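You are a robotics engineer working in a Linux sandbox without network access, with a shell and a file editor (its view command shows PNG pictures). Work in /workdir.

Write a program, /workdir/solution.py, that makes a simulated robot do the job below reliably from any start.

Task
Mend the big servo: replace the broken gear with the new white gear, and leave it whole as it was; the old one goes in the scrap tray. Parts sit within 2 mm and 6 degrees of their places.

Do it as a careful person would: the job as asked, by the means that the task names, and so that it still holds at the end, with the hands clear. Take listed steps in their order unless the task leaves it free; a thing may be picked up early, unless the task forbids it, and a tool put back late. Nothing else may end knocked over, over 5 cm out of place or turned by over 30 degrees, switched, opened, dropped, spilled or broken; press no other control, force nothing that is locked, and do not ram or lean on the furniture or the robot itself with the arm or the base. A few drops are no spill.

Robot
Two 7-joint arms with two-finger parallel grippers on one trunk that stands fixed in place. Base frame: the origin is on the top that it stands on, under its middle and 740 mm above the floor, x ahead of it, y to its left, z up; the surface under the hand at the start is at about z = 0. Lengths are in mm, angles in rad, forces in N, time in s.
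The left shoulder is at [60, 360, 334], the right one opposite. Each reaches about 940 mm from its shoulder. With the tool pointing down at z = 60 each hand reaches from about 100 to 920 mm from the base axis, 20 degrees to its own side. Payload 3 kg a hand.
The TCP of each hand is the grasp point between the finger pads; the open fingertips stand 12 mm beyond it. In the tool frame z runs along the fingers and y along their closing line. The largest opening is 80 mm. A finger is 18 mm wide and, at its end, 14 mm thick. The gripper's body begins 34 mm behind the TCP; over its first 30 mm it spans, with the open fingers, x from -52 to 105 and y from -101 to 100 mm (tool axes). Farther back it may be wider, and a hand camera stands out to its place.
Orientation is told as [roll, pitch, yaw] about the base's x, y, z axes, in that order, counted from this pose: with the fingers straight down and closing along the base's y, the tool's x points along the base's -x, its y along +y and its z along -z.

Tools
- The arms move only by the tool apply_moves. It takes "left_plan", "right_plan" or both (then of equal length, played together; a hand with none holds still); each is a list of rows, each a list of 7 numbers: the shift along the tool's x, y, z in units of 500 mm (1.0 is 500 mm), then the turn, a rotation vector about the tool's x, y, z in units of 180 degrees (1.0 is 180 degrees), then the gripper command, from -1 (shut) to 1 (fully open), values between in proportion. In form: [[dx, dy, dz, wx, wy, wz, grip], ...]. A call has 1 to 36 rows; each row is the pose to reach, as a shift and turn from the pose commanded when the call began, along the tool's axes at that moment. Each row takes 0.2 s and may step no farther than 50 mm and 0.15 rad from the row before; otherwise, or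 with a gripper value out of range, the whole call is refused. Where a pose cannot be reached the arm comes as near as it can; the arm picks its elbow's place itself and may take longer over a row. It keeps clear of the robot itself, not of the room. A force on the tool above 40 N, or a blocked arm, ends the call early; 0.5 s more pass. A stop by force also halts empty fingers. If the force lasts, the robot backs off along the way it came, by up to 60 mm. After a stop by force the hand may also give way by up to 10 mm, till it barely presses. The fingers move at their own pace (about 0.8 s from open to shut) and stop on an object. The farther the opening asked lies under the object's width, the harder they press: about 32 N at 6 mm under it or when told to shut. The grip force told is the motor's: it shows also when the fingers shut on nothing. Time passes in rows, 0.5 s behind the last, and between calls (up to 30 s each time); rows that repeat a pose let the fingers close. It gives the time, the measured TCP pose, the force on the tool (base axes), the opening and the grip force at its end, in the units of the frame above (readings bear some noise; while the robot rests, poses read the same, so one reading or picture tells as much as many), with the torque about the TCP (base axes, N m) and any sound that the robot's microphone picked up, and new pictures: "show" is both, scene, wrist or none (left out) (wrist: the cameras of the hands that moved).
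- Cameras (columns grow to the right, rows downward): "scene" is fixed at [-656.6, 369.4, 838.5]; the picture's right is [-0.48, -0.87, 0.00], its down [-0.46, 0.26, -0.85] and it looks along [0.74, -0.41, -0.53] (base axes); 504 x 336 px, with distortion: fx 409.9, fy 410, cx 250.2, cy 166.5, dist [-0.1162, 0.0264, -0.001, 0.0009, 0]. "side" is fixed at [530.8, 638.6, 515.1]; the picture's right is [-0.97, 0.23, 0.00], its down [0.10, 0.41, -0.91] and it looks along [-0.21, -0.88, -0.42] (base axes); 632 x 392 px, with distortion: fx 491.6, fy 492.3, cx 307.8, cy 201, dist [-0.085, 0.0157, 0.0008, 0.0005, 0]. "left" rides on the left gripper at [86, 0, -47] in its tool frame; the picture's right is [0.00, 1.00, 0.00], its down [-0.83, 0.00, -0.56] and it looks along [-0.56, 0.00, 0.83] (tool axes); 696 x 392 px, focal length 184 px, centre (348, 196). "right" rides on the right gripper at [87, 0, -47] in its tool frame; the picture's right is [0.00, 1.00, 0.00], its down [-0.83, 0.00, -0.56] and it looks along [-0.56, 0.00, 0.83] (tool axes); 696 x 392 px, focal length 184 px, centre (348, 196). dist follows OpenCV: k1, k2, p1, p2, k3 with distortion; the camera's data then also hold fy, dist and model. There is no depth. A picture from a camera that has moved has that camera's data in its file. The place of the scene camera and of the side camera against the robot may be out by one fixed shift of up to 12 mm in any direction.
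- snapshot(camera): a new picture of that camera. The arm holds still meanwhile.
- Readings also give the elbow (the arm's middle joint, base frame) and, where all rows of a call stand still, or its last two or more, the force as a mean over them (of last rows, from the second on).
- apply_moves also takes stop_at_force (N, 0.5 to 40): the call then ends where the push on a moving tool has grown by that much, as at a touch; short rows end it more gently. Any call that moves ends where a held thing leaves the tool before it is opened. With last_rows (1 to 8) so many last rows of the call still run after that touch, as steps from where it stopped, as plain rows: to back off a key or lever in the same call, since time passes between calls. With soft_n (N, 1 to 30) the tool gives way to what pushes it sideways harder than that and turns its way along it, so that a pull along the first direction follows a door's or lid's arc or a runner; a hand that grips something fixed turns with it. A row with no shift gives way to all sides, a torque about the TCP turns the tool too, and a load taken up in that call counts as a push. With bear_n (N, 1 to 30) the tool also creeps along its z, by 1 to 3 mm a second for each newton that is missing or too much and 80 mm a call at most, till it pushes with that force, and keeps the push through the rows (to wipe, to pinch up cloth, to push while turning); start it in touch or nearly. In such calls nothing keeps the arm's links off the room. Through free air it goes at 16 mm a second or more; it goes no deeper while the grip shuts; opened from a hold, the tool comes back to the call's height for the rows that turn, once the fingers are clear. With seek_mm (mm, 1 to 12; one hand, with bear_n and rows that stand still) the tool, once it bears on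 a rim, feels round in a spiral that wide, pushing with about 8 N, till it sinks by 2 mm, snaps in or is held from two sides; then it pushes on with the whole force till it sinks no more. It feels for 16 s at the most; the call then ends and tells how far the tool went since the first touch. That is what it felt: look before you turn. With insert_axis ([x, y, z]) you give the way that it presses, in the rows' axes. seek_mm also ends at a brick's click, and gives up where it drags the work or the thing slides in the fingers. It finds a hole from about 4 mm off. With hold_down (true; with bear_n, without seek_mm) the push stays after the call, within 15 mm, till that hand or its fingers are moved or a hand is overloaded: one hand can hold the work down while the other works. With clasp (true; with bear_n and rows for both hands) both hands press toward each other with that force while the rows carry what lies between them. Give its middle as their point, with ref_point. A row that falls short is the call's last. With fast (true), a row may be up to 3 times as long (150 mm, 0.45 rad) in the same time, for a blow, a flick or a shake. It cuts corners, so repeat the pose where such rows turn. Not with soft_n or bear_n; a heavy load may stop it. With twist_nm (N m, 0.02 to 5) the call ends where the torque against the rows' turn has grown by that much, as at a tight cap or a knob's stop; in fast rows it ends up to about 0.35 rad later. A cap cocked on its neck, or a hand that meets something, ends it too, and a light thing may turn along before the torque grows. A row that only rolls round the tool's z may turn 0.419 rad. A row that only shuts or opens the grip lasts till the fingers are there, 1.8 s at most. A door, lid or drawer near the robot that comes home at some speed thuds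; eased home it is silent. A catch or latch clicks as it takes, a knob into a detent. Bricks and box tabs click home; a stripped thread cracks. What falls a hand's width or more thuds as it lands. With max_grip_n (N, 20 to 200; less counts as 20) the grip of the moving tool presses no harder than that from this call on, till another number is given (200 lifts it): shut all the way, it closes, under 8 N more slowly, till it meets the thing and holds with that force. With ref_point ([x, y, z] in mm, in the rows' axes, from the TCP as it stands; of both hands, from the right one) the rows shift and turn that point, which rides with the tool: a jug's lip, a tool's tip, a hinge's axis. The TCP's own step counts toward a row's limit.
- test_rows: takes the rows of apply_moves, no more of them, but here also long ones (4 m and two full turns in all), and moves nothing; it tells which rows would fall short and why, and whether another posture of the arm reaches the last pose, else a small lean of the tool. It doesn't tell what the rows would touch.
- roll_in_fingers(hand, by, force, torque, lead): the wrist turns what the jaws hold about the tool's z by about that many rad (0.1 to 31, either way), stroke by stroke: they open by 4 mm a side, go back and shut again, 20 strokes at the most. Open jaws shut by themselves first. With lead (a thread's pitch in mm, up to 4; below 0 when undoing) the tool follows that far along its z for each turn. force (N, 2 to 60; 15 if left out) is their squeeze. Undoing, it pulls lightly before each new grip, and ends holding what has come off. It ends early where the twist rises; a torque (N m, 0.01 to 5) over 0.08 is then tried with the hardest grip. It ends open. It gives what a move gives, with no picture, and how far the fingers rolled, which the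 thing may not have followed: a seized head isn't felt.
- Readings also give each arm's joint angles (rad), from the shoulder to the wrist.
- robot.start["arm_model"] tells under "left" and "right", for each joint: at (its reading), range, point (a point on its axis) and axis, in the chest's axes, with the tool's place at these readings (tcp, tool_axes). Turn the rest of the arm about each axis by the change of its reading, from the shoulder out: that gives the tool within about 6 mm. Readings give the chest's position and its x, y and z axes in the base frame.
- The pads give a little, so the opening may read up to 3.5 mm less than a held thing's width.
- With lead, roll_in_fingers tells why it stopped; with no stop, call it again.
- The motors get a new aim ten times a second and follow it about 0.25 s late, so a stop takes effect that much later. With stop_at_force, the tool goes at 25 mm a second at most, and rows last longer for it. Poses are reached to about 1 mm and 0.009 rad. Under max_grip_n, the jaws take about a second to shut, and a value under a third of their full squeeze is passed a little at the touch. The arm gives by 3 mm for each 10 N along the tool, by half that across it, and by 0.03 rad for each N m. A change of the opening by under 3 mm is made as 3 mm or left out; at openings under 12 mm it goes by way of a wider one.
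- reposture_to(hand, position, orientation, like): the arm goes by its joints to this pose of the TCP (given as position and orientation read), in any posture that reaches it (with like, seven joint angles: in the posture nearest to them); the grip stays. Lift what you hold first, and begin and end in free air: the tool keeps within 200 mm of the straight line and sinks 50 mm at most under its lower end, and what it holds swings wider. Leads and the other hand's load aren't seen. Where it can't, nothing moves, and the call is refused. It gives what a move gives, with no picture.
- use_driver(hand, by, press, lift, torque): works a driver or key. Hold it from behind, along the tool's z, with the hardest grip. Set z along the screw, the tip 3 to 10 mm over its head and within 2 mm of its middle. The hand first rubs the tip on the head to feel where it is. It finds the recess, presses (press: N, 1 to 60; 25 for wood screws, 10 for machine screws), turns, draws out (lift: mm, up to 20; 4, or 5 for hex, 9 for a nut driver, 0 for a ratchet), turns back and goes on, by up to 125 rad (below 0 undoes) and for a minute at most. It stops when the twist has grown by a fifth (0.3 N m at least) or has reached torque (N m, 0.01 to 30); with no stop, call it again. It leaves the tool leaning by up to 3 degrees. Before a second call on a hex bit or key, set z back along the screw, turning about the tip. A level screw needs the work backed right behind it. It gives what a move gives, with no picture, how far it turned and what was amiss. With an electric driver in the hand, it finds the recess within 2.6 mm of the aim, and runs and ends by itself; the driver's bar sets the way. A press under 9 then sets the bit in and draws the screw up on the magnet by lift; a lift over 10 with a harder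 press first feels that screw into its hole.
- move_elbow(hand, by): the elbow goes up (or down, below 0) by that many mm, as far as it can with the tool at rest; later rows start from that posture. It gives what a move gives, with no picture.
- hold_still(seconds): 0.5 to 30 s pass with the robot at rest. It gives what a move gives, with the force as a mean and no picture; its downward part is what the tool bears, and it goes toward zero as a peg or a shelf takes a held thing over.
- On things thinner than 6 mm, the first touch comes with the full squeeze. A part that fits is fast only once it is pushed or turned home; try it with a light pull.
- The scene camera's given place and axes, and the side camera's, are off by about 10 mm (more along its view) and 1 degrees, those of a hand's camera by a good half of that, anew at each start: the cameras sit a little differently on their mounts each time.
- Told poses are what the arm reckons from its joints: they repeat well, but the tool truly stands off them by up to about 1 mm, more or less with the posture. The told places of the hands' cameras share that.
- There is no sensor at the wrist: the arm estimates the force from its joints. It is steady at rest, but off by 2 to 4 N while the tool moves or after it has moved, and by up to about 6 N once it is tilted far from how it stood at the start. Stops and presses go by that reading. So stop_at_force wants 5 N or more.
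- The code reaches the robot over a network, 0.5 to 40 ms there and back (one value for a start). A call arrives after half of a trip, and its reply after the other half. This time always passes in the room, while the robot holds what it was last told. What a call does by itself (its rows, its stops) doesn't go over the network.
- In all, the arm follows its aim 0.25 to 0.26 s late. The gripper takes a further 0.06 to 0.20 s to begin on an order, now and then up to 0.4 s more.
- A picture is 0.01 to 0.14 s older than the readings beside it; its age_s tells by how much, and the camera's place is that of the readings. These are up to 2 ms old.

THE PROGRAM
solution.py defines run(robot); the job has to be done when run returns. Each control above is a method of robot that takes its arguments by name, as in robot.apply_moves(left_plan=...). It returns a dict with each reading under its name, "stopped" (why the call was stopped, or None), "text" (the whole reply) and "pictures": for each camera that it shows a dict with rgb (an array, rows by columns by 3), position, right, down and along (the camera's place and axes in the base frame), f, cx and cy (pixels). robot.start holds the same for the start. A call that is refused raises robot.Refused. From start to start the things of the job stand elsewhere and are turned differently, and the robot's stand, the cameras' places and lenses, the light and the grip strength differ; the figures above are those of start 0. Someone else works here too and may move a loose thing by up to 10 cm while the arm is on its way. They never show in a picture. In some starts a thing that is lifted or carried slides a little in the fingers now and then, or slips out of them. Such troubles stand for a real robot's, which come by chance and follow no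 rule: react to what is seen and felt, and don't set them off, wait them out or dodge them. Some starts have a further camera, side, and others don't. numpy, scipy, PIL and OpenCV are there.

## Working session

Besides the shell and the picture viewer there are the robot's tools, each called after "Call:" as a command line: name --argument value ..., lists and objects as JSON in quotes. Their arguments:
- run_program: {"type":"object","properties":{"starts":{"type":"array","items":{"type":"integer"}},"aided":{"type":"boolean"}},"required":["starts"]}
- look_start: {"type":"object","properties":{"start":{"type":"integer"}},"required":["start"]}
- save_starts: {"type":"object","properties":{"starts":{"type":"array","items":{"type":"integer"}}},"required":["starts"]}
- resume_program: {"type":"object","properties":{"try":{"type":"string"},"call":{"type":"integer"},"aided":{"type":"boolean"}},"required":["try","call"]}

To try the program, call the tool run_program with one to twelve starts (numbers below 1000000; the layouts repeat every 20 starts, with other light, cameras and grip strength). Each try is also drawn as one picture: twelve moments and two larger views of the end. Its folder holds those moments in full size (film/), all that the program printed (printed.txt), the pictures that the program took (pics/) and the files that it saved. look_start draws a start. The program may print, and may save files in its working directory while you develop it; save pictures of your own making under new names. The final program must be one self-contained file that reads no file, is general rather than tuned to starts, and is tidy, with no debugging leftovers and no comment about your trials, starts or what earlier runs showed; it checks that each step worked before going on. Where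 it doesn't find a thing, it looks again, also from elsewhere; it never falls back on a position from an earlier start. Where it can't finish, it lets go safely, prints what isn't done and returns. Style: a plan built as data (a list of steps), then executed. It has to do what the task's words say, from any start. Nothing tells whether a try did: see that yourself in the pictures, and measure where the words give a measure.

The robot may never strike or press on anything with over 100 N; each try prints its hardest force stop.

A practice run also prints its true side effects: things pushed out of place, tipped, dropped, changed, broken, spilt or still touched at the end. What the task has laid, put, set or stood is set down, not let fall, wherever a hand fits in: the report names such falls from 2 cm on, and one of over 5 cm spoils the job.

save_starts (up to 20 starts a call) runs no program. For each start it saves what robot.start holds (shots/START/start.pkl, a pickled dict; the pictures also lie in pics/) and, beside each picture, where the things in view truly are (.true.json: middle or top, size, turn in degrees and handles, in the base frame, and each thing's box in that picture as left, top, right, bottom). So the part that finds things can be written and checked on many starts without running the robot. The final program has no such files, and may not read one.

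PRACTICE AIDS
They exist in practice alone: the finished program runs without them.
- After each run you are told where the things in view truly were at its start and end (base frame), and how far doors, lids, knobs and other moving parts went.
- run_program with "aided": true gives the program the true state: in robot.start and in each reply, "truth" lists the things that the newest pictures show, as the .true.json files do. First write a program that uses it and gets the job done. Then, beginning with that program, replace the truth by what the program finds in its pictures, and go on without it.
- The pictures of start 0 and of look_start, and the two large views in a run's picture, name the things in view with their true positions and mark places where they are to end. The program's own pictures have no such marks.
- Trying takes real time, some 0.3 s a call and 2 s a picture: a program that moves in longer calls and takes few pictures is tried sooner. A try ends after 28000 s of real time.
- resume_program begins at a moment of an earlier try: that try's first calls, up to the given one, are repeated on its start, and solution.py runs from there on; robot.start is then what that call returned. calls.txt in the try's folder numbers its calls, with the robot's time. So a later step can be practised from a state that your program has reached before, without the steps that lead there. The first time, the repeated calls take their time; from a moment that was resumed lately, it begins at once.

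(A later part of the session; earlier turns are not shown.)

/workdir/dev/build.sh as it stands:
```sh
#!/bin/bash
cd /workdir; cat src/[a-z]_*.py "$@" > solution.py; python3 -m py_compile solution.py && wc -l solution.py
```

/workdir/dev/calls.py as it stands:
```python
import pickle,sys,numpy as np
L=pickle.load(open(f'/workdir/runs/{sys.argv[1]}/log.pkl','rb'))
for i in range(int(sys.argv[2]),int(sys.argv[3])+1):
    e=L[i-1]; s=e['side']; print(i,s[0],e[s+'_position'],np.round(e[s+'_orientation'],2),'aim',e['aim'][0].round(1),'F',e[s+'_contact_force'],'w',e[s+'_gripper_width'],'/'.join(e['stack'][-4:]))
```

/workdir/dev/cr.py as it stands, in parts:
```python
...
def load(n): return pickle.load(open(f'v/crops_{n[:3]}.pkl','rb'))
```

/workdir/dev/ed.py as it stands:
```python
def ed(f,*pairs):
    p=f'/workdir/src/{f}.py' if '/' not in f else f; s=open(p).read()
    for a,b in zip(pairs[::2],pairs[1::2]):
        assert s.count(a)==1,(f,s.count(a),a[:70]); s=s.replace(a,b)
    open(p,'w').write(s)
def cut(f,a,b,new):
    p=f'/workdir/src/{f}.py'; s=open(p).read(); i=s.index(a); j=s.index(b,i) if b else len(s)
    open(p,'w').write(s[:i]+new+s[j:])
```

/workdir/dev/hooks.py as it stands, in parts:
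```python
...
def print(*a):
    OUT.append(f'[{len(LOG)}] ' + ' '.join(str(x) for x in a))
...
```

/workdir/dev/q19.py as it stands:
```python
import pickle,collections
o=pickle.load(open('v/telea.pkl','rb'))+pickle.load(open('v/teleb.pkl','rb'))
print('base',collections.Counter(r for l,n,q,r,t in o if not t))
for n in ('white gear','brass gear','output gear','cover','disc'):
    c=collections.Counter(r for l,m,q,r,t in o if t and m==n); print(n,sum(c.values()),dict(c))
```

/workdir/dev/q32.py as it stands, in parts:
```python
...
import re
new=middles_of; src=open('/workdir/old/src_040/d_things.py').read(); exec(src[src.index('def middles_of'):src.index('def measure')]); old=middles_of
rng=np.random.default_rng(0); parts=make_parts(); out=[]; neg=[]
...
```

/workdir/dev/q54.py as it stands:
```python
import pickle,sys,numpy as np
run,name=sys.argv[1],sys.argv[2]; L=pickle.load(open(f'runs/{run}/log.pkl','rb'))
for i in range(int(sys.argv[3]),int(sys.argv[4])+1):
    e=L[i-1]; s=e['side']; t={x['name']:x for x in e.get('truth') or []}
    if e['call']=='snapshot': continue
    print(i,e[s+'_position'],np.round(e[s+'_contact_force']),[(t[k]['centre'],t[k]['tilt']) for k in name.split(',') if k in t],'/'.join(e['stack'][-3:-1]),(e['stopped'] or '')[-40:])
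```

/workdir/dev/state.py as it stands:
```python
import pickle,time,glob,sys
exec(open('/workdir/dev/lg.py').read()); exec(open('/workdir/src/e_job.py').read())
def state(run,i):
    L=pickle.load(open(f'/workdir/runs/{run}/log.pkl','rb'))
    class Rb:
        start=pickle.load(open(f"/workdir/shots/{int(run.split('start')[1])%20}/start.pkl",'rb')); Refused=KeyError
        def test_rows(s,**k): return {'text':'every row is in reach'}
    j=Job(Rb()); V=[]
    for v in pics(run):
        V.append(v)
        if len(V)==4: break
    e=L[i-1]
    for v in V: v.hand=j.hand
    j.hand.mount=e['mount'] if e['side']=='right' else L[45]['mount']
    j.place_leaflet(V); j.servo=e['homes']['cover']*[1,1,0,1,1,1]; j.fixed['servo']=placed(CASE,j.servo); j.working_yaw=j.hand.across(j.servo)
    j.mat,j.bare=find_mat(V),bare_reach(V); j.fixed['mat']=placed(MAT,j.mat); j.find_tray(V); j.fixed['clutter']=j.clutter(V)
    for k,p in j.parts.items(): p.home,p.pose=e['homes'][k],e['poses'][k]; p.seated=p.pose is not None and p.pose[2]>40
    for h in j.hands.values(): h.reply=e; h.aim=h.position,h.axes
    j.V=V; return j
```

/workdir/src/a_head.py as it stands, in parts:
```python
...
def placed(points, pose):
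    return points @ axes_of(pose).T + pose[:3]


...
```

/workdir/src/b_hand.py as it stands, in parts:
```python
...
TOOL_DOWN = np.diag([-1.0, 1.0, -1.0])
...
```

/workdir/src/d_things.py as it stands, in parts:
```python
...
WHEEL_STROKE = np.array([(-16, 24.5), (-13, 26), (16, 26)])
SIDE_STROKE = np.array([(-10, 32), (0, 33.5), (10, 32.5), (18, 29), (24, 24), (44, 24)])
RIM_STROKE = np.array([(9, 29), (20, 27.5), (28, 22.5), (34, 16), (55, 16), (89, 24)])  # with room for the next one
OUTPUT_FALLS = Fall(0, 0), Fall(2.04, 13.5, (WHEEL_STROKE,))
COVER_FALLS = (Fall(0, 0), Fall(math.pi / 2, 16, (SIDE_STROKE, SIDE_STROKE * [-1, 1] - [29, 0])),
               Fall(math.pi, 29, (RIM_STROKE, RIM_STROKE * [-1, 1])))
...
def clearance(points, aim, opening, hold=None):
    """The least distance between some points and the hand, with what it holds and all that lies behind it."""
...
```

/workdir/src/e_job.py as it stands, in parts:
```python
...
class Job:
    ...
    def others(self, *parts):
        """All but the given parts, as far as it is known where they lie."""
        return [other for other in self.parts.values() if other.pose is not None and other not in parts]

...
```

Call:
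run_program --starts '[514,516,377,363]' --aided true

```text
start 514: the program ran to its end; ended at 880 s after 853 calls; force stops 0; side effects: none; picture: runs/062_start514/film.png
truly, at the start (base frame, mm): white gear middle [267.0, 232.0, 11.0], turned -102.0 degrees; gear cover middle [253.0, 50.0, 63.0], turned -90.0 degrees; servo disc middle [253.0, 33.0, 84.0], turned -90.0 degrees; scrap tray top [256.0, -114.0, 4.0], turned -64.0 degrees; servo leaflet middle [509.0, 36.0, 133.0], turned -96.0 degrees; number six rib middle [487.0, 483.0, 18.0], turned -180.0 degrees; number three rib middle [454.0, 476.0, 18.0], turned 180.0 degrees
truly, at the end (base frame, mm): black gear middle [253.0, 52.0, 53.0], turned -90.0 degrees; white gear middle [267.0, 232.0, 11.0], turned -102.0 degrees; brass gear middle [253.0, 52.0, 63.0], turned -90.0 degrees; output gear middle [253.0, 33.0, 74.0], turned -90.0 degrees; ball bearing middle [253.0, 33.0, 70.0], turned -90.0 degrees; gear cover middle [137.0, 93.0, 16.0], turned -166.0 degrees; servo disc middle [140.0, 140.0, 5.0], turned -61.0 degrees; scrap tray top [256.0, -114.0, 4.0], turned -64.0 degrees
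calls 570 cpu 194 setbacks 0 | [563] Stopped: the cover is not to be found. Not done: take the cover off; take the output gear off; take the 
[234]   >> roll r 3.1 dir +1 skew -120 lean 0.00 was [180] err [ 1. -0.] rel [-112.   41.]
[294]   >> roll r 1.6 dir +1 skew -120 lean 0.00 was [90] err [0. 4.] rel [-118.   69.]
[355]   >> roll r 1.6 dir +1 skew -120 lean 0.00 was [90] err [2. 3.] rel [-117.   70.]
[415]   >> roll r 1.6 dir +1 skew -120 lean 0.00 was [90] err [-1.  3.] rel [-122.   68.]
[475]   >> roll r 1.6 dir +1 skew -120 lean 0.00 was [90] err [-1.  2.] rel [-121.   69.]
[534]   >> roll r 1.6 dir +1 skew -120 lean 0.00 was [90] err [3. 4.] rel [-115.   68.]

start 516: the program ran to its end; ended at 1331 s after 1230 calls; force stops 0; side effects: none; picture: runs/062_start516/film.png
truly, at the start (base frame, mm): white gear middle [273.0, 236.0, 16.0], turned -88.0 degrees; gear cover middle [253.0, 50.0, 63.0], turned -90.0 degrees; servo disc middle [253.0, 33.0, 84.0], turned -90.0 degrees; scrap tray top [275.0, -108.0, 4.0], turned 162.0 degrees; number three rib middle [454.0, 476.0, 18.0], turned 180.0 degrees; number six rib middle [487.0, 483.0, 18.0], turned -180.0 degrees; number eight rib middle [421.0, 487.0, 18.0], turned -180.0 degrees; number one rib middle [388.0, 471.0, 18.0], turned 180.0 degrees; number five rib middle [355.0, 480.0, 18.0], turned -180.0 degrees; servo leaflet middle [477.0, 5.0, 133.0], turned -98.0 degrees; number four rib middle [223.0, 478.0, 18.0], turned -180.0 degrees; scrap tray middle [275.0, -108.0, 10.0], turned 162.0 degrees
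truly, at the end (base frame, mm): black gear middle [253.0, 52.0, 53.0], turned -90.0 degrees; white gear middle [273.0, 236.0, 16.0], turned -88.0 degrees; brass gear middle [253.0, 52.0, 63.0], turned -90.0 degrees; output gear middle [147.0, 23.0, 12.0], turned 51.0 degrees; gear cover middle [103.0, -125.0, 15.0], turned -34.0 degrees; servo disc middle [142.0, 140.0, 5.0], turned -61.0 degrees; broken gear middle [253.0, 33.0, 58.0], turned -90.0 degrees; scrap tray top [284.0, -114.0, 4.0], turned 161.0 degrees
calls 898 cpu 179 setbacks 0 | [889] Stopped: done. Not done: 
[235]   >> roll r 3.1 dir +1 skew -149 lean 0.00 was [180] err [ 1. -0.] rel [-94. -32.]
[291]   >> roll r 1.6 dir +1 skew -149 lean 0.00 was [90] err [2. 1.] rel [-75. -49.]
[319]   >> STANDS [([190.0, -31.0, 15.0], 2)]
[450]   >> roll r 1.6 dir +1 skew 180 lean 0.00 was [90] err [-0. -0.] rel [-102.   -7.]
[477]   >> STANDS [([146.0, 45.0, 15.0], 0)]
[619]   >> roll l 3.1 dir +1 skew 59 lean -0.25 was [180] err [0. 1.] rel [-133. -126.]
[677]   >> roll l 1.6 dir +1 skew 59 lean -0.25 was [90] err [1. 1.] rel [-144. -148.]
[710]   >> STANDS [([103.0, -125.0, 15.0], 0)]
[885]   >> no grip
[889]   >> STANDS [([147.0, 23.0, 12.0], 0), ([147.0, 24.0, 8.0], 0)]

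start 377: the program ran to its end; ended at 1025 s after 1001 calls; force stops 1, the hardest at 40 N; side effects: none; picture: runs/062_start377/film.png
truly, at the start (base frame, mm): white gear middle [280.0, 169.0, 11.0], turned -78.0 degrees; gear cover middle [203.0, 0.0, 63.0], turned -90.0 degrees; servo disc middle [203.0, -17.0, 84.0], turned -90.0 degrees; scrap tray top [192.0, -244.0, 4.0], turned -52.0 degrees; servo leaflet middle [471.0, -92.0, 133.0], turned -99.0 degrees
truly, at the end (base frame, mm): white gear middle [280.0, 169.0, 11.0], turned -78.0 degrees; brass gear middle [203.0, 2.0, 63.0], turned -90.0 degrees; output gear middle [278.0, 18.0, 12.0], turned 95.0 degrees; gear cover middle [298.0, -65.0, 19.0], turned -8.0 degrees; servo disc middle [300.0, -100.0, 5.0], turned -165.0 degrees; broken gear middle [203.0, -17.0, 58.0], turned -90.0 degrees; scrap tray top [192.0, -244.0, 4.0], turned -52.0 degrees
calls 725 cpu 161 setbacks 0 | [718] Stopped: done. Not done: 
[227]   >> roll r 3.1 dir +1 skew 0 lean 0.00 was [180] err [-0.  0.] rel [89. 27.]
[290]   >> roll r 1.6 dir +1 skew 0 lean 0.00 was [90] err [ 2. -0.] rel [88. 18.]
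[320]   >> STANDS [([285.0, -12.0, 15.0], 0)]
[391]   >> STANDS [([301.0, 31.0, 15.0], 0)]
[509]   >> roll r 3.1 dir +1 skew -30 lean 0.00 was [180] err [ 0. -0.] rel [102.  -6.]
[574]   >> roll r 1.6 dir +1 skew 0 lean 0.00 was [90] err [0. 2.] rel [ 99. -30.]
[598]   >> STANDS [([298.0, -65.0, 19.0], 19)]
[692]   >> roll r 2.0 dir +1 skew 29 lean 0.00 was [117, 121] err [ 1. -0.] rel [81. 43.]
[718]   >> STANDS [([278.0, 18.0, 12.0], 0), ([278.0, 18.0, 8.0], 0)]

start 363: the program ran to its end; ended at 790 s after 795 calls; force stops 0; side effects: none; picture: runs/062_start363/film.png
truly, at the start (base frame, mm): white gear middle [257.0, 193.0, 11.0], turned -97.0 degrees; gear cover middle [253.0, 50.0, 63.0], turned -90.0 degrees; servo disc middle [253.0, 33.0, 84.0], turned -90.0 degrees; scrap tray top [229.0, -176.0, 4.0], turned -102.0 degrees; servo leaflet middle [535.0, 104.0, 133.0], turned -81.0 degrees; number three rib middle [454.0, 476.0, 18.0], turned -180.0 degrees; number six rib middle [487.0, 483.0, 18.0], turned -180.0 degrees; number eight rib middle [421.0, 487.0, 18.0], turned -180.0 degrees; number one rib middle [388.0, 472.0, 18.0], turned -180.0 degrees; number five rib middle [355.0, 481.0, 18.0], turned -180.0 degrees; number nine rib middle [322.0, 490.0, 18.0], turned -180.0 degrees
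truly, at the end (base frame, mm): black gear middle [253.0, 52.0, 53.0], turned -90.0 degrees; white gear middle [257.0, 193.0, 11.0], turned -97.0 degrees; brass gear middle [253.0, 52.0, 63.0], turned -90.0 degrees; output gear middle [326.0, -109.0, 12.0], turned 99.0 degrees; gear cover middle [129.0, 114.0, 15.0], turned -68.0 degrees; servo disc middle [340.0, -79.0, 5.0], turned -89.0 degrees; broken gear middle [253.0, 33.0, 58.0], turned -90.0 degrees; scrap tray top [229.0, -176.0, 4.0], turned -102.0 degrees
calls 559 cpu 110 setbacks 0 | [554] Stopped: done. Not done: 
[196]   >> roll r 1.6 dir +1 skew -150 lean 0.25 was [90] err [0. 3.] rel [-106.   51.]
[223]   >> STANDS [([137.0, 67.0, 15.0], 0)]
[323]   >> roll r 1.6 dir +1 skew 179 lean 0.00 was [90] err [ 2. -2.] rel [-137.   89.]
[362]   >> STANDS [([99.0, 126.0, 15.0], 0)]
[435]   >> STANDS [([129.0, 114.0, 15.0], 0)]
[531]   >> roll r 2.0 dir +1 skew 90 lean 0.00 was [117, 123] err [-0. -0.] rel [  88. -162.]
[554]   >> STANDS [([326.0, -109.0, 12.0], 0), ([326.0, -109.0, 8.0], 0)]
```

```bash
cd /workdir && grep -E 'STOP' -B2 -A2 runs/062_start377/out.txt | cut -c1-220; python3 dev/q54.py 062_start514 'gear cover' 296 318 | cut -c1-170; python3 dev/q54.py 062_start514 'gear cover' 357 378 | cut -c1-170
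```

```text
[692]   >> roll r 2.0 dir +1 skew 29 lean 0.00 was [117, 121] err [ 1. -0.] rel [81. 43.]
[707]   lower left 7.4 [280.1  15.   37. ] [-0.1 -0.2  3.9]
[710]    STOP e tool passed its limit at 40 N (the readings are from after the stop) [269.4, -8.7, 35.1] take_off/locate/stand_up/roll/move/play
[714]    MOVED output gear [283.0, 26.0, 8.0] -> [278.0, 18.0, 12.0] tilt 0 tcp [279.0, 77.3, 63.9] take_off/locate/stand_up/search/look_down/look_from/look
[714]    MOVED ball bearing [283.0, 24.0, 9.0] -> [278.0, 18.0, 8.0] tilt 0 tcp [279.0, 77.3, 63.9] take_off/locate/stand_up/search/look_down/look_from/look
296 [130.8, 119.8, 78.5] [-1.  1. -2.] [([135.0, 98.0, 16.0], 90)] go/travel 
297 [130.7, 119.8, 78.4] [-1.  1. -2.] [([135.0, 98.0, 16.0], 90)] roll/set_jaws 
298 [131.1, 120.5, 53.7] [ 1. -0.  1.] [([135.0, 98.0, 16.0], 90)] roll/move 
299 [130.5, 120.2, 51.9] [2. 2. 2.] [([135.0, 98.0, 16.0], 90)] settle/move 
300 [131.5, 120.3, 52.0] [1. 2. 0.] [([135.0, 98.0, 16.0], 90)] settle/move 
301 [130.4, 120.2, 51.8] [ 2. -0.  1.] [([135.0, 98.0, 16.0], 90)] settle/move 
302 [130.5, 120.2, 51.8] [2. 0. 1.] [([135.0, 98.0, 16.0], 90)] settle/move 
303 [131.7, 120.4, 52.9] [ 2. -0.  0.] [([135.0, 98.0, 16.0], 90)] settle/move 
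304 [131.5, 120.4, 50.3] [2. 0. 1.] [([135.0, 98.0, 16.0], 90)] rise/move 
305 [131.2, 120.4, 48.1] [ 1. -2.  1.] [([135.0, 98.0, 16.0], 90)] rise/move 
306 [131.5, 120.5, 46.4] [ 1. -1.  2.] [([135.0, 98.0, 16.0], 90)] rise/move 
307 [131.4, 120.3, 44.4] [-1. -0.  2.] [([135.0, 98.0, 16.0], 90)] rise/move 
308 [131.6, 121.0, 44.1] [-1. -1.  6.] [([135.0, 99.0, 16.0], 89)] rise/move 
309 [131.5, 121.8, 44.1] [-1. -1.  8.] [([135.0, 99.0, 17.0], 87)] rise/move 
310 [131.6, 121.1, 44.3] [-0. -1.  3.] [([135.0, 99.0, 16.0], 89)] rise/move 
311 [131.5, 121.6, 44.2] [-0. -0.  6.] [([135.0, 99.0, 16.0], 88)] roll/move 
312 [129.3, 130.7, 43.9] [3. 0. 5.] [([133.0, 104.0, 20.0], 71)] roll/move 
313 [126.9, 139.8, 41.7] [ 2. -0.  2.] [([131.0, 110.0, 22.0], 53)] roll/move 
314 [125.3, 147.8, 37.6] [ 2. -1.  2.] [([134.0, 100.0, 16.0], 90)] roll/move 
315 [123.5, 153.8, 32.5] [-1. -3.  2.] [([134.0, 100.0, 16.0], 90)] roll/move 
316 [119.3, 172.9, 32.9] [-2. -1. -2.] [([134.0, 100.0, 16.0], 90)] roll/move 
317 [119.0, 172.9, 67.2] [-1.  0. -3.] [([134.0, 100.0, 16.0], 90)] rise/move 
318 [118.8, 172.8, 67.3] [-1.  0. -2.] [([134.0, 100.0, 16.0], 90)] stand_up/set_jaws 
357 [128.5, 126.3, 61.6] [-0.  2.  0.] [([134.0, 100.0, 16.0], 90)] go/travel 
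358 [128.7, 127.1, 62.5] [ 0. -1. -0.] [([134.0, 100.0, 16.0], 90)] go/travel 
359 [128.5, 127.2, 62.4] [-0. -2. -1.] [([134.0, 100.0, 16.0], 90)] go/travel 
360 [128.6, 127.1, 61.7] [ 1.  0. -1.] [([134.0, 100.0, 16.0], 90)] go/travel 
361 [132.2, 121.6, 79.2] [ 1. -0. -3.] [([134.0, 100.0, 16.0], 90)] go/travel 
362 [132.2, 121.6, 79.1] [ 1. -0. -3.] [([134.0, 100.0, 16.0], 90)] roll/set_jaws 
363 [132.0, 121.5, 54.3] [0. 0. 0.] [([134.0, 100.0, 16.0], 90)] roll/move 
364 [131.8, 121.3, 51.6] [-0.  1.  0.] [([134.0, 100.0, 16.0], 90)] settle/move 
365 [131.8, 121.3, 49.8] [1. 2. 2.] [([134.0, 100.0, 16.0], 90)] rise/move 
366 [131.4, 121.2, 47.5] [ 1. -0.  1.] [([134.0, 100.0, 16.0], 90)] rise/move 
367 [131.5, 121.1, 45.4] [ 1. -1.  1.] [([134.0, 100.0, 16.0], 90)] rise/move 
368 [131.6, 121.6, 44.4] [ 1. -2.  5.] [([134.0, 100.0, 16.0], 89)] rise/move 
369 [131.6, 122.0, 44.3] [ 1. -1.  7.] [([134.0, 100.0, 16.0], 89)] rise/move 
370 [131.7, 122.0, 44.3] [ 2. -1.  9.] [([134.0, 100.0, 16.0], 89)] rise/move 
371 [131.8, 120.9, 44.4] [0. 0. 4.] [([134.0, 100.0, 16.0], 90)] rise/move 
372 [131.9, 121.6, 44.0] [-0. -1.  9.] [([134.0, 100.0, 16.0], 89)] roll/move 
373 [129.6, 131.0, 44.4] [ 4. -0.  0.] [([132.0, 105.0, 20.0], 72)] roll/move 
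374 [127.0, 140.6, 42.0] [-1.  0.  2.] [([131.0, 111.0, 22.0], 53)] roll/move 
375 [125.6, 148.2, 38.2] [ 0. -1.  0.] [([133.0, 98.0, 16.0], 90)] roll/move 
376 [124.2, 154.8, 32.9] [ 2. -1. -0.] [([133.0, 98.0, 16.0], 90)] roll/move 
377 [119.7, 173.3, 33.0] [ 1. -1. -0.] [([133.0, 98.0, 16.0], 90)] roll/move 
378 [119.2, 172.9, 68.1] [ 3.  0. -1.] [([133.0, 98.0, 16.0], 90)] rise/move 
```

```bash
cd /workdir && python3 dev/calls.py 062_start377 706 713 | cut -c1-200; python3 - <<'E'
exec(open('/workdir/dev/state.py').read())
j=state('062_start377',709); p=j.parts['output gear']
import pickle; L=pickle.load(open('runs/062_start377/log.pkl','rb')); e=L[709]
R=Rotation.from_euler('xyz',e['right_orientation']).as_matrix()@TOOL_DOWN; aim=(np.array(e['right_position']),R)
print(e['stopped'], e['right_torque'], e['right_contact_force'], e['right_elbow'], e['right_joint angles'])
print({k:round(clearance(pts,aim,0),1) for k,pts in {**j.fixed,**{q.name:placed(q.shape,q.pose) for q in j.others(p)}}.items()})
print(((placed(np.array([[0,0,70.5],[19,0,70.5]]),j.servo)-aim[0])@R).round(), j.leaflet)
E
```

```text
706 r [280.1, 14.9, 36.9] [ 0.    0.   -3.04] aim [279.9  14.8  34. ] F [-1.5, -2.6, 12.0] w 0.0 lower/rise/move/play
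707 r [280.1, 15.0, 37.0] [ 0.    0.   -3.04] aim [279.9  14.8  33. ] F [-0.1, -0.2, 3.9] w 0.0 lower/rise/move/play
708 r [280.1, 15.0, 37.0] [ 0.    0.   -3.04] aim [279.9  14.8  36.2] F [-1.0, -1.9, 9.4] w 0.0 stand_up/roll/move/play
709 r [279.6, 13.3, 37.5] [-0.    0.   -3.04] aim [279.9  14.8  33.2] F [0.3, 2.2, 6.3] w 0.0 stand_up/roll/move/play
710 r [269.4, -8.7, 35.1] [-0.    0.   -3.04] aim [278.7  12.   34.7] F [-1.0, -1.3, 0.9] w 1.6 stand_up/roll/move/play
711 r [270.1, -9.5, 70.6] [-0.    0.   -3.04] aim [269.4  -8.7  35.1] F [-1.3, 0.7, -1.1] w 0.0 roll/rise/move/play
712 r [269.2, -9.4, 70.3] [-0.    0.   -3.04] aim [269.4  -8.7  70.1] F [-1.1, 0.9, -1.1] w 80.0 locate/stand_up/set_jaws/play
713 r [279.0, 77.3, 63.9] [-0.    0.    1.57] aim [269.4  -8.7  70.1] F [-0.6, -1.1, -0.5] w 80.0 look_from/go/travel/play
stopped in row 14 (right hand): the force on the tool passed its limit at 40 N (the readings are from after the stop); the commanded pose is now the measured one [0.19, -0.06, -0.14] [-1.0, -1.3, 0.9] [183.0, -227.0, 605.9] [0.726, 0.337, 0.218, 2.646, -0.4, 0.18, -1.922]
{'robot': np.float64(146.6), 'leaflet': np.float64(35.6), 'servo': np.float64(12.5), 'mat': np.float64(65.5), 'tray': np.float64(88.7), 'clutter': np.float64(118.2), 'disc': np.float64(58.6), 'cover': np.float64(11.3), 'brass gear': np.float64(6.8), 'broken gear': np.float64(10.5), 'white gear': np.float64(86.0)}
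[[-67.   1. -35.]
 [-65. -18. -35.]] [ 3.76070594e+02 -7.82928377e+01  0.00000000e+00  0.00000000e+00
  0.00000000e+00 -1.57079633e-01]
```

```bash
cd /workdir && python3 - <<'E'
exec(open('dev/ed.py').read())
ed('d_things', "SIDE_STROKE = np.array([(-10, 32), (0, 33.5), (10, 32.5), (18, 29), (24, 24), (44, 24)])", "SIDE_STROKE = np.array([(-15, 32), (-5, 34), (5, 33.5), (14, 30), (21, 25), (43, 25)])",
 "SIDE_STROKE * [-1, 1] - [29, 0]", "SIDE_STROKE * [-1, 1] - [31, 0]")
E
sed -i "\$s/.*/SHORT, QUICK, RING, EPISODES = True, True, (90, 200), {'cover': 3, 'output gear': 0}/" dev/topple.py; dev/build.sh dev/hooks.py dev/topple.py; awk 'length>120' src/*.py
```

```text
1663 solution.py
```

Call:
run_program --starts '[514,521,524,528]' --aided true

```text
start 514: the program ran to its end; ended at 1176 s after 1104 calls; force stops 0; side effects: none; picture: runs/063_start514/film.png
truly, at the start (base frame, mm): white gear middle [267.0, 232.0, 11.0], turned -102.0 degrees; gear cover middle [253.0, 50.0, 63.0], turned -90.0 degrees; servo disc middle [253.0, 33.0, 84.0], turned -90.0 degrees; scrap tray top [256.0, -114.0, 4.0], turned -64.0 degrees; servo leaflet middle [509.0, 36.0, 133.0], turned -96.0 degrees; number six rib middle [487.0, 483.0, 18.0], turned -180.0 degrees; number three rib middle [454.0, 476.0, 18.0], turned 180.0 degrees
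truly, at the end (base frame, mm): black gear middle [253.0, 52.0, 53.0], turned -90.0 degrees; white gear middle [267.0, 232.0, 11.0], turned -102.0 degrees; brass gear middle [253.0, 52.0, 63.0], turned -90.0 degrees; output gear middle [420.0, -299.0, 12.0], turned -89.0 degrees; ball bearing middle [420.0, -299.0, 8.0], turned -89.0 degrees; gear cover middle [108.0, -51.0, 15.0], turned 158.0 degrees; servo disc middle [139.0, 141.0, 5.0], turned -61.0 degrees; broken gear middle [253.0, 33.0, 58.0], turned -89.0 degrees; scrap tray top [272.0, -130.0, 4.0], turned -61.0 degrees
calls 809 cpu 163 setbacks 0 | [805] Stopped: done. Not done: 
[207]   >> roll r 1.6 dir +1 skew 0 lean 0.25 was [90] err [-1.  2.] rel [-128. -116.]
[239]   >> STANDS [([125.0, -72.0, 15.0], 0)]
[418]   >> roll r 3.1 dir -1 skew -30 lean 0.00 was [180] err [ 1. -0.] rel [-112.  -58.]
[480]   >> roll r 1.6 dir +1 skew -149 lean 0.00 was [90] err [2. 1.] rel [-87. -69.]
[504]   >> STANDS [([175.0, -43.0, 15.0], 0)]
[676]   >> roll l 3.1 dir +1 skew 180 lean 0.25 was [180] err [-0. -0.] rel [-130.  -46.]
[746]   >> roll l 1.6 dir +1 skew 29 lean -0.25 was [90] err [1. 0.] rel [-140.  -70.]
[771]   >> STANDS [([108.0, -51.0, 15.0], 0)]

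start 521: the program ran to its end; ended at 720 s after 735 calls; force stops 0; side effects: none; picture: runs/063_start521/film.png
truly, at the start (base frame, mm): white gear middle [263.0, 184.0, 11.0], turned -80.0 degrees; gear cover middle [253.0, 50.0, 63.0], turned -90.0 degrees; servo disc middle [253.0, 33.0, 84.0], turned -90.0 degrees; scrap tray top [256.0, -77.0, 4.0], turned 177.0 degrees; servo leaflet middle [539.0, 26.0, 133.0], turned -98.0 degrees; number three rib middle [454.0, 476.0, 18.0], turned 180.0 degrees; number six rib middle [487.0, 483.0, 18.0], turned -180.0 degrees; number one rib middle [388.0, 471.0, 18.0], turned 180.0 degrees; number eight rib middle [421.0, 487.0, 18.0], turned -180.0 degrees; number five rib middle [355.0, 480.0, 18.0], turned -180.0 degrees; number nine rib middle [322.0, 489.0, 18.0], turned -180.0 degrees; number two rib middle [289.0, 474.0, 18.0], turned -180.0 degrees; number seven rib middle [256.0, 485.0, 18.0], turned -180.0 degrees
truly, at the end (base frame, mm): black gear middle [253.0, 52.0, 53.0], turned -90.0 degrees; white gear middle [263.0, 184.0, 11.0], turned -80.0 degrees; brass gear middle [253.0, 52.0, 63.0], turned -90.0 degrees; output gear middle [358.0, 100.0, 12.0], turned 2.0 degrees; ball bearing middle [358.0, 100.0, 8.0], turned 2.0 degrees; gear cover middle [151.0, 16.0, 15.0], turned -177.0 degrees; servo disc middle [139.0, 141.0, 5.0], turned -61.0 degrees; broken gear middle [253.0, 33.0, 58.0], turned -90.0 degrees; scrap tray top [256.0, -77.0, 4.0], turned 177.0 degrees
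calls 529 cpu 103 setbacks 0 | [525] Stopped: done. Not done: 
[237]   >> roll r 3.1 dir +1 skew 0 lean 0.25 was [180] err [0. 0.] rel [-122.  -77.]
[298]   >> roll r 1.6 dir +1 skew 0 lean 0.25 was [90] err [1. 0.] rel [-114.  -51.]
[325]   >> STANDS [([142.0, -2.0, 15.0], 0)]
[373]   >> STANDS [([128.0, 53.0, 15.0], 0)]
[467]   >> roll r 1.6 dir +1 skew 180 lean 0.25 was [90] err [1. 4.] rel [-101.   11.]
[494]   >> STANDS [([151.0, 16.0, 15.0], 0)]

start 524: the program ran to its end; ended at 930 s after 892 calls; force stops 0; side effects: none; picture: runs/063_start524/film.png
truly, at the start (base frame, mm): white gear middle [265.0, 225.0, 11.0], turned -60.0 degrees; gear cover middle [253.0, 50.0, 63.0], turned -90.0 degrees; servo disc middle [253.0, 33.0, 84.0], turned -90.0 degrees; scrap tray top [313.0, -121.0, 4.0], turned -91.0 degrees; servo leaflet middle [544.0, 106.0, 133.0], turned -105.0 degrees; number six rib middle [487.0, 483.0, 18.0], turned -180.0 degrees; number three rib middle [454.0, 476.0, 18.0], turned 180.0 degrees; number eight rib middle [421.0, 487.0, 18.0], turned -180.0 degrees; number one rib middle [388.0, 471.0, 18.0], turned 180.0 degrees; number five rib middle [355.0, 480.0, 18.0], turned -180.0 degrees
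truly, at the end (base frame, mm): black gear middle [253.0, 52.0, 53.0], turned -90.0 degrees; white gear middle [265.0, 225.0, 11.0], turned -60.0 degrees; brass gear middle [253.0, 52.0, 63.0], turned -90.0 degrees; output gear middle [253.0, 33.0, 74.0], turned -90.0 degrees; ball bearing middle [253.0, 33.0, 70.0], turned -90.0 degrees; gear cover middle [164.0, 104.0, 16.0], turned -172.0 degrees; servo disc middle [440.0, -240.0, 5.0], turned -90.0 degrees; scrap tray top [313.0, -121.0, 4.0], turned -91.0 degrees; servo leaflet middle [544.0, 106.0, 133.0], turned -105.0 degrees
calls 601 cpu 186 setbacks 0 | [594] Stopped: the cover is not to be found. Not done: take the cover off; take the output gear off; take the 
[200]   >> roll r 1.6 dir +1 skew -90 lean 0.25 was [90] err [-3. -2.] rel [-130.  101.]
[279]   >> roll r 1.6 dir -1 skew 30 lean 0.00 was [90] err [ 18. -83.] rel [-95.  56.]
[343]   >> roll r 1.6 dir +1 skew 119 lean 0.00 was [90] err [ 3. -5.] rel [-110.  134.]
[420]   >> roll r 1.6 dir +1 skew 119 lean 0.00 was [90] err [0. 7.] rel [-112.  145.]
[485]   >> roll r 1.6 dir -1 skew -120 lean 0.00 was [90] err [-0. -2.] rel [-85.  90.]
[566]   >> roll r 3.1 dir -1 skew 0 lean 0.25 was [180] err [-2. -0.] rel [-95.  97.]

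start 528: the program ran to its end; ended at 1036 s after 1087 calls; force stops 0; side effects: none; picture: runs/063_start528/film.png
truly, at the start (base frame, mm): white gear middle [217.0, 238.0, 15.0], turned -92.0 degrees; gear cover middle [253.0, 50.0, 63.0], turned -90.0 degrees; servo disc middle [253.0, 33.0, 84.0], turned -90.0 degrees; scrap tray top [268.0, -113.0, 4.0], turned -163.0 degrees; servo leaflet middle [556.0, -49.0, 133.0], turned -87.0 degrees; number six rib middle [487.0, 483.0, 18.0], turned -180.0 degrees; number three rib middle [454.0, 476.0, 18.0], turned -180.0 degrees; number eight rib middle [421.0, 487.0, 18.0], turned -180.0 degrees; number one rib middle [388.0, 472.0, 18.0], turned -180.0 degrees; number five rib middle [355.0, 481.0, 18.0], turned -180.0 degrees; number nine rib middle [322.0, 490.0, 18.0], turned -180.0 degrees; number two rib middle [289.0, 474.0, 18.0], turned -180.0 degrees
truly, at the end (base frame, mm): white gear middle [217.0, 238.0, 15.0], turned -92.0 degrees; brass gear middle [253.0, 52.0, 63.0], turned -90.0 degrees; output gear middle [380.0, -160.0, 12.0], turned -93.0 degrees; ball bearing middle [380.0, -160.0, 8.0], turned -93.0 degrees; gear cover middle [108.0, 122.0, 15.0], turned -95.0 degrees; servo disc middle [360.0, -80.0, 5.0], turned -90.0 degrees; broken gear middle [253.0, 33.0, 58.0], turned -91.0 degrees; scrap tray top [268.0, -113.0, 4.0], turned -163.0 degrees
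calls 713 cpu 162 setbacks 0 | [706] Stopped: done. Not done: 
[204]   >> roll r 1.6 dir +1 skew -90 lean 0.00 was [90] err [3. 2.] rel [-128.  117.]
[269]   >> roll r 1.6 dir +1 skew -60 lean 0.25 was [90] err [1. 1.] rel [-86. 151.]
[308]   >> STANDS [([183.0, 197.0, 18.0], 6)]
[440]   >> roll r 3.1 dir +1 skew 59 lean -0.25 was [180] err [1. 0.] rel [-137.   91.]
[498]   >> roll r 1.6 dir +1 skew 59 lean -0.25 was [90] err [2. 2.] rel [-140.   68.]
[532]   >> STANDS [([114.0, 88.0, 15.0], 0)]
[641]   >> roll r 1.6 dir +1 skew -30 lean 0.00 was [90] err [3. 0.] rel [-162.   89.]
[675]   >> STANDS [([108.0, 122.0, 15.0], 0)]
```

```bash
cd /workdir; cp -r src old/src_063; dev/build.sh dev/hooks.py; cat dev/tele.sh; nproc; (bash dev/tele.sh > /tmp/tele.out 2>&1 &) ; sleep 1
```

```text
1587 solution.py
export OMP_NUM_THREADS=1 OPENBLAS_NUM_THREADS=1; cd /workdir
python3 dev/q18.py "range(0,20,2)" 12 a > v/ta.txt 2>&1 &
python3 dev/q18.py "range(1,20,2)" 12 b > v/tb.txt 2>&1; wait; cat v/ta.txt v/tb.txt | grep -v "^    \[\]"; python3 dev/q19.py
2
```

Call:
run_program --starts '[409,511,520,522,523,525,526,527,529,530,531,532]' --aided true

```text
start 409: the program ran to its end; ended at 635 s after 611 calls; force stops 0; side effects: none; picture: runs/064_start409/film.png
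truly, at the start (base frame, mm): white gear middle [255.0, 143.0, 15.0], turned -65.0 degrees; gear cover middle [203.0, 0.0, 63.0], turned -90.0 degrees; servo disc middle [203.0, -17.0, 84.0], turned -90.0 degrees; scrap tray top [148.0, -212.0, 4.0], turned -78.0 degrees; servo leaflet middle [460.0, -32.0, 133.0], turned -96.0 degrees
truly, at the end (base frame, mm): white gear middle [203.0, -17.0, 58.0], turned -66.0 degrees; gear cover middle [203.0, 0.0, 63.0], turned -90.0 degrees; servo disc middle [203.0, -17.0, 84.0], turned -90.0 degrees; broken gear middle [149.0, -213.0, 9.0], turned -137.0 degrees; scrap tray top [148.0, -212.0, 4.0], turned -78.0 degrees
calls 482 cpu 13 setbacks 0 | [482] The servo is mended.

start 511: the program ran to its end; ended at 559 s after 587 calls; force stops 0; side effects: none; picture: runs/064_start511/film.png
truly, at the start (base frame, mm): white gear middle [254.0, 210.0, 11.0], turned -113.0 degrees; gear cover middle [253.0, 50.0, 63.0], turned -90.0 degrees; servo disc middle [253.0, 33.0, 84.0], turned -90.0 degrees; scrap tray top [317.0, -134.0, 4.0], turned -78.0 degrees; servo leaflet middle [519.0, -68.0, 133.0], turned -101.0 degrees; scrap tray middle [317.0, -134.0, 10.0], turned -78.0 degrees; number six rib middle [487.0, 483.0, 18.0], turned -180.0 degrees; number three rib middle [454.0, 476.0, 18.0], turned 180.0 degrees; number eight rib middle [421.0, 487.0, 18.0], turned -180.0 degrees
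truly, at the end (base frame, mm): white gear middle [253.0, 33.0, 58.0], turned -113.0 degrees; gear cover middle [253.0, 50.0, 63.0], turned -90.0 degrees; servo disc middle [253.0, 33.0, 84.0], turned -90.0 degrees; broken gear middle [318.0, -135.0, 9.0], turned -165.0 degrees; scrap tray top [317.0, -134.0, 4.0], turned -78.0 degrees
calls 466 cpu 12 setbacks 0 | [466] The servo is mended.

start 520: the program ran to its end; ended at 560 s after 597 calls; force stops 0; side effects: none; picture: runs/064_start520/film.png
truly, at the start (base frame, mm): white gear middle [265.0, 83.0, 11.0], turned -77.0 degrees; gear cover middle [253.0, -50.0, 63.0], turned -90.0 degrees; servo disc middle [253.0, -67.0, 84.0], turned -90.0 degrees; scrap tray top [108.0, -111.0, 4.0], turned 113.0 degrees; servo leaflet middle [563.0, -43.0, 133.0], turned -73.0 degrees; number six rib middle [487.0, 383.0, 18.0], turned -180.0 degrees; number three rib middle [454.0, 376.0, 18.0], turned -180.0 degrees
truly, at the end (base frame, mm): white gear middle [253.0, -67.0, 58.0], turned -25.0 degrees; gear cover middle [253.0, -50.0, 63.0], turned -90.0 degrees; servo disc middle [253.0, -67.0, 84.0], turned -90.0 degrees; broken gear middle [109.0, -110.0, 9.0], turned 158.0 degrees; scrap tray top [108.0, -111.0, 4.0], turned 113.0 degrees; number six rib middle [487.0, 383.0, 18.0], turned -180.0 degrees; number three rib middle [454.0, 376.0, 18.0], turned -180.0 degrees
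calls 452 cpu 14 setbacks 0 | [452] The servo is mended.

start 522: the program ran to its end; ended at 765 s after 811 calls; force stops 0; side effects: none; picture: runs/064_start522/film.png
truly, at the start (base frame, mm): white gear middle [196.0, 133.0, 16.0], turned -105.0 degrees; gear cover middle [203.0, 0.0, 63.0], turned -90.0 degrees; servo disc middle [203.0, -17.0, 84.0], turned -90.0 degrees; scrap tray top [296.0, 29.0, 4.0], turned -60.0 degrees; servo leaflet middle [520.0, -20.0, 133.0], turned -75.0 degrees
truly, at the end (base frame, mm): white gear middle [203.0, -17.0, 58.0], turned -109.0 degrees; gear cover middle [203.0, 0.0, 63.0], turned -90.0 degrees; servo disc middle [203.0, -17.0, 84.0], turned -90.0 degrees; broken gear middle [303.0, 32.0, 9.0], turned 30.0 degrees; scrap tray top [296.0, 29.0, 4.0], turned -60.0 degrees
calls 640 cpu 16 setbacks 3 | [640] The servo is mended.

start 523: the program ran to its end; ended at 652 s after 650 calls; force stops 0; side effects: none; picture: runs/064_start523/film.png
truly, at the start (base frame, mm): white gear middle [258.0, 193.0, 11.0], turned -97.0 degrees; gear cover middle [253.0, 50.0, 63.0], turned -90.0 degrees; servo disc middle [253.0, 33.0, 84.0], turned -90.0 degrees; scrap tray top [229.0, -176.0, 4.0], turned -102.0 degrees; servo leaflet middle [535.0, 104.0, 133.0], turned -81.0 degrees; number six rib middle [487.0, 483.0, 18.0], turned -180.0 degrees; number three rib middle [454.0, 476.0, 18.0], turned 180.0 degrees; number eight rib middle [421.0, 487.0, 18.0], turned -180.0 degrees; number one rib middle [388.0, 471.0, 18.0], turned 180.0 degrees; scrap tray middle [229.0, -176.0, 10.0], turned -102.0 degrees; number five rib middle [355.0, 480.0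, 18.0], turned -180.0 degrees
truly, at the end (base frame, mm): white gear middle [253.0, 33.0, 58.0], turned -36.0 degrees; gear cover middle [253.0, 50.0, 63.0], turned -90.0 degrees; servo disc middle [253.0, 33.0, 84.0], turned -90.0 degrees; broken gear middle [230.0, -175.0, 9.0], turned -13.0 degrees; scrap tray top [229.0, -176.0, 4.0], turned -102.0 degrees
calls 511 cpu 15 setbacks 1 | [511] The servo is mended.

start 525: the program ran to its end; ended at 571 s after 569 calls; force stops 0; side effects: none; picture: runs/064_start525/film.png
truly, at the start (base frame, mm): white gear middle [228.0, 162.0, 11.0], turned -97.0 degrees; gear cover middle [253.0, 0.0, 63.0], turned -90.0 degrees; servo disc middle [253.0, -17.0, 84.0], turned -90.0 degrees; scrap tray top [173.0, -208.0, 4.0], turned -80.0 degrees; servo leaflet middle [531.0, -56.0, 133.0], turned -104.0 degrees; scrap tray middle [173.0, -208.0, 10.0], turned -80.0 degrees; number six rib middle [487.0, 433.0, 18.0], turned -180.0 degrees; number three rib middle [454.0, 426.0, 18.0], turned -180.0 degrees
truly, at the end (base frame, mm): white gear middle [253.0, -17.0, 58.0], turned -97.0 degrees; gear cover middle [253.0, 0.0, 63.0], turned -90.0 degrees; servo disc middle [253.0, -17.0, 84.0], turned -90.0 degrees; broken gear middle [182.0, -208.0, 9.0], turned -170.0 degrees; scrap tray top [173.0, -208.0, 4.0], turned -80.0 degrees; number six rib middle [487.0, 433.0, 18.0], turned -180.0 degrees
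calls 455 cpu 12 setbacks 0 | [455] The servo is mended.

start 526: the program ran to its end; ended at 553 s after 562 calls; force stops 0; side effects: none; picture: runs/064_start526/film.png
truly, at the start (base frame, mm): white gear middle [257.0, 199.0, 11.0], turned -99.0 degrees; gear cover middle [253.0, 50.0, 63.0], turned -90.0 degrees; servo disc middle [253.0, 33.0, 84.0], turned -90.0 degrees; scrap tray top [273.0, -93.0, 4.0], turned -106.0 degrees; servo leaflet middle [518.0, -78.0, 133.0], turned -71.0 degrees; number three rib middle [454.0, 476.0, 18.0], turned 180.0 degrees; number six rib middle [487.0, 483.0, 18.0], turned -180.0 degrees; number one rib middle [388.0, 471.0, 18.0], turned 180.0 degrees; number eight rib middle [421.0, 487.0, 18.0], turned -180.0 degrees; number five rib middle [355.0, 480.0, 18.0], turned -180.0 degrees
truly, at the end (base frame, mm): white gear middle [253.0, 33.0, 58.0], turned -31.0 degrees; gear cover middle [253.0, 50.0, 63.0], turned -90.0 degrees; servo disc middle [253.0, 33.0, 84.0], turned -90.0 degrees; broken gear middle [274.0, -93.0, 9.0], turned -46.0 degrees; scrap tray top [273.0, -93.0, 4.0], turned -106.0 degrees
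calls 450 cpu 10 setbacks 0 | [450] The servo is mended.

start 527: the program ran to its end; ended at 602 s after 624 calls; force stops 0; side effects: none; picture: runs/064_start527/film.png
truly, at the start (base frame, mm): white gear middle [232.0, 224.0, 15.0], turned -97.0 degrees; gear cover middle [253.0, 50.0, 63.0], turned -90.0 degrees; servo disc middle [253.0, 33.0, 84.0], turned -90.0 degrees; scrap tray top [289.0, -88.0, 4.0], turned 107.0 degrees; servo leaflet middle [527.0, -9.0, 133.0], turned -87.0 degrees; number three rib middle [454.0, 476.0, 18.0], turned 180.0 degrees; number six rib middle [487.0, 483.0, 18.0], turned -180.0 degrees; number eight rib middle [421.0, 487.0, 18.0], turned -180.0 degrees; number one rib middle [388.0, 471.0, 18.0], turned 180.0 degrees; number five rib middle [355.0, 480.0, 18.0], turned -180.0 degrees; number nine rib middle [322.0, 489.0, 18.0], turned -180.0 degrees; number two rib middle [289.0, 474.0, 18.0], turned -180.0 degrees; number seven rib middle [256.0, 485.0, 18.0], turned -180.0 degrees
truly, at the end (base frame, mm): white gear middle [253.0, 33.0, 58.0], turned -95.0 degrees; gear cover middle [253.0, 50.0, 63.0], turned -90.0 degrees; servo disc middle [253.0, 33.0, 84.0], turned -90.0 degrees; broken gear middle [280.0, -90.0, 9.0], turned -180.0 degrees; scrap tray top [289.0, -88.0, 4.0], turned 107.0 degrees
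calls 489 cpu 12 setbacks 0 | [489] The servo is mended.

start 529: the program ran to its end; ended at 637 s after 623 calls; force stops 0; side effects: none; picture: runs/064_start529/film.png
truly, at the start (base frame, mm): white gear middle [255.0, 143.0, 15.0], turned -65.0 degrees; gear cover middle [203.0, 0.0, 63.0], turned -90.0 degrees; servo disc middle [203.0, -17.0, 84.0], turned -90.0 degrees; scrap tray top [148.0, -212.0, 4.0], turned -78.0 degrees; servo leaflet middle [460.0, -32.0, 133.0], turned -96.0 degrees
truly, at the end (base frame, mm): white gear middle [203.0, -17.0, 58.0], turned -65.0 degrees; gear cover middle [203.0, 0.0, 63.0], turned -90.0 degrees; servo disc middle [203.0, -17.0, 84.0], turned -90.0 degrees; broken gear middle [148.0, -213.0, 9.0], turned -139.0 degrees; scrap tray top [148.0, -212.0, 4.0], turned -78.0 degrees
calls 492 cpu 14 setbacks 0 | [492] The servo is mended.

start 530: the program ran to its end; ended at 558 s after 567 calls; force stops 0; side effects: none; picture: runs/064_start530/film.png
truly, at the start (base frame, mm): white gear middle [182.0, 217.0, 11.0], turned -105.0 degrees; gear cover middle [203.0, 50.0, 63.0], turned -90.0 degrees; servo disc middle [203.0, 33.0, 84.0], turned -90.0 degrees; scrap tray top [310.0, -43.0, 4.0], turned -68.0 degrees; servo leaflet middle [507.0, -69.0, 133.0], turned -96.0 degrees; number six rib middle [437.0, 483.0, 18.0], turned -180.0 degrees; number three rib middle [404.0, 476.0, 18.0], turned -180.0 degrees; number eight rib middle [371.0, 487.0, 18.0], turned -180.0 degrees; number one rib middle [338.0, 472.0, 18.0], turned -180.0 degrees; scrap tray middle [310.0, -43.0, 10.0], turned -68.0 degrees; number five rib middle [305.0, 481.0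, 18.0], turned -180.0 degrees; number nine rib middle [272.0, 490.0, 18.0], turned -180.0 degrees; number two rib middle [239.0, 474.0, 18.0], turned -180.0 degrees
truly, at the end (base frame, mm): white gear middle [203.0, 33.0, 58.0], turned -106.0 degrees; gear cover middle [203.0, 50.0, 63.0], turned -90.0 degrees; servo disc middle [203.0, 33.0, 84.0], turned -90.0 degrees; broken gear middle [318.0, -40.0, 9.0], turned -158.0 degrees; scrap tray top [310.0, -43.0, 4.0], turned -68.0 degrees
calls 451 cpu 12 setbacks 0 | [451] The servo is mended.

start 531: the program ran to its end; ended at 816 s after 872 calls; force stops 0; side effects: none; picture: runs/064_start531/film.png
truly, at the start (base frame, mm): white gear middle [254.0, 210.0, 11.0], turned -113.0 degrees; gear cover middle [253.0, 50.0, 63.0], turned -90.0 degrees; servo disc middle [253.0, 33.0, 84.0], turned -90.0 degrees; scrap tray top [318.0, -134.0, 4.0], turned -78.0 degrees; number six rib middle [487.0, 483.0, 18.0], turned -180.0 degrees; number three rib middle [454.0, 476.0, 18.0], turned -180.0 degrees; servo leaflet middle [519.0, -68.0, 133.0], turned -101.0 degrees; number eight rib middle [421.0, 487.0, 18.0], turned -180.0 degrees; number one rib middle [388.0, 472.0, 18.0], turned -180.0 degrees; number five rib middle [355.0, 481.0, 18.0], turned -180.0 degrees; number nine rib middle [322.0, 490.0, 18.0], turned -180.0 degrees; number two rib middle [289.0, 474.0, 18.0], turned -180.0 degrees; number seven rib middle [256.0, 485.0, 18.0], turned -180.0 degrees; scrap tray middle [318.0, -134.0, 10.0], turned -78.0 degrees
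truly, at the end (base frame, mm): white gear middle [253.0, 33.0, 58.0], turned -105.0 degrees; gear cover middle [253.0, 50.0, 63.0], turned -90.0 degrees; servo disc middle [253.0, 33.0, 84.0], turned -90.0 degrees; broken gear middle [316.0, -134.0, 9.0], turned -170.0 degrees; scrap tray top [318.0, -134.0, 4.0], turned -78.0 degrees
calls 628 cpu 64 setbacks 1 | [628] The servo is mended.

start 532: the program ran to its end; ended at 598 s after 617 calls; force stops 0; side effects: none; picture: runs/064_start532/film.png
truly, at the start (base frame, mm): white gear middle [304.0, 239.0, 15.0], turned -84.0 degrees; gear cover middle [253.0, 50.0, 63.0], turned -90.0 degrees; servo disc middle [253.0, 33.0, 84.0], turned -90.0 degrees; scrap tray top [337.0, -43.0, 4.0], turned -151.0 degrees; servo leaflet middle [537.0, 100.0, 133.0], turned -95.0 degrees; number three rib middle [454.0, 476.0, 18.0], turned 180.0 degrees; number six rib middle [487.0, 483.0, 18.0], turned -180.0 degrees; number eight rib middle [421.0, 487.0, 18.0], turned -180.0 degrees; number one rib middle [388.0, 471.0, 18.0], turned 180.0 degrees; number five rib middle [355.0, 480.0, 18.0], turned -180.0 degrees; number nine rib middle [322.0, 489.0, 18.0], turned -180.0 degrees; number two rib middle [289.0, 474.0, 18.0], turned -180.0 degrees; number seven rib middle [256.0, 485.0, 18.0], turned -180.0 degrees; scrap tray middle [337.0, -43.0, 10.0], turned -151.0 degrees; number four rib middle [223.0, 478.0, 18.0], turned -180.0 degrees
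truly, at the end (base frame, mm): white gear middle [253.0, 33.0, 58.0], turned -83.0 degrees; gear cover middle [253.0, 50.0, 63.0], turned -90.0 degrees; servo disc middle [253.0, 33.0, 84.0], turned -90.0 degrees; broken gear middle [337.0, -43.0, 9.0], turned -47.0 degrees; scrap tray top [337.0, -43.0, 4.0], turned -151.0 degrees
calls 492 cpu 11 setbacks 0 | [492] The servo is mended.
```

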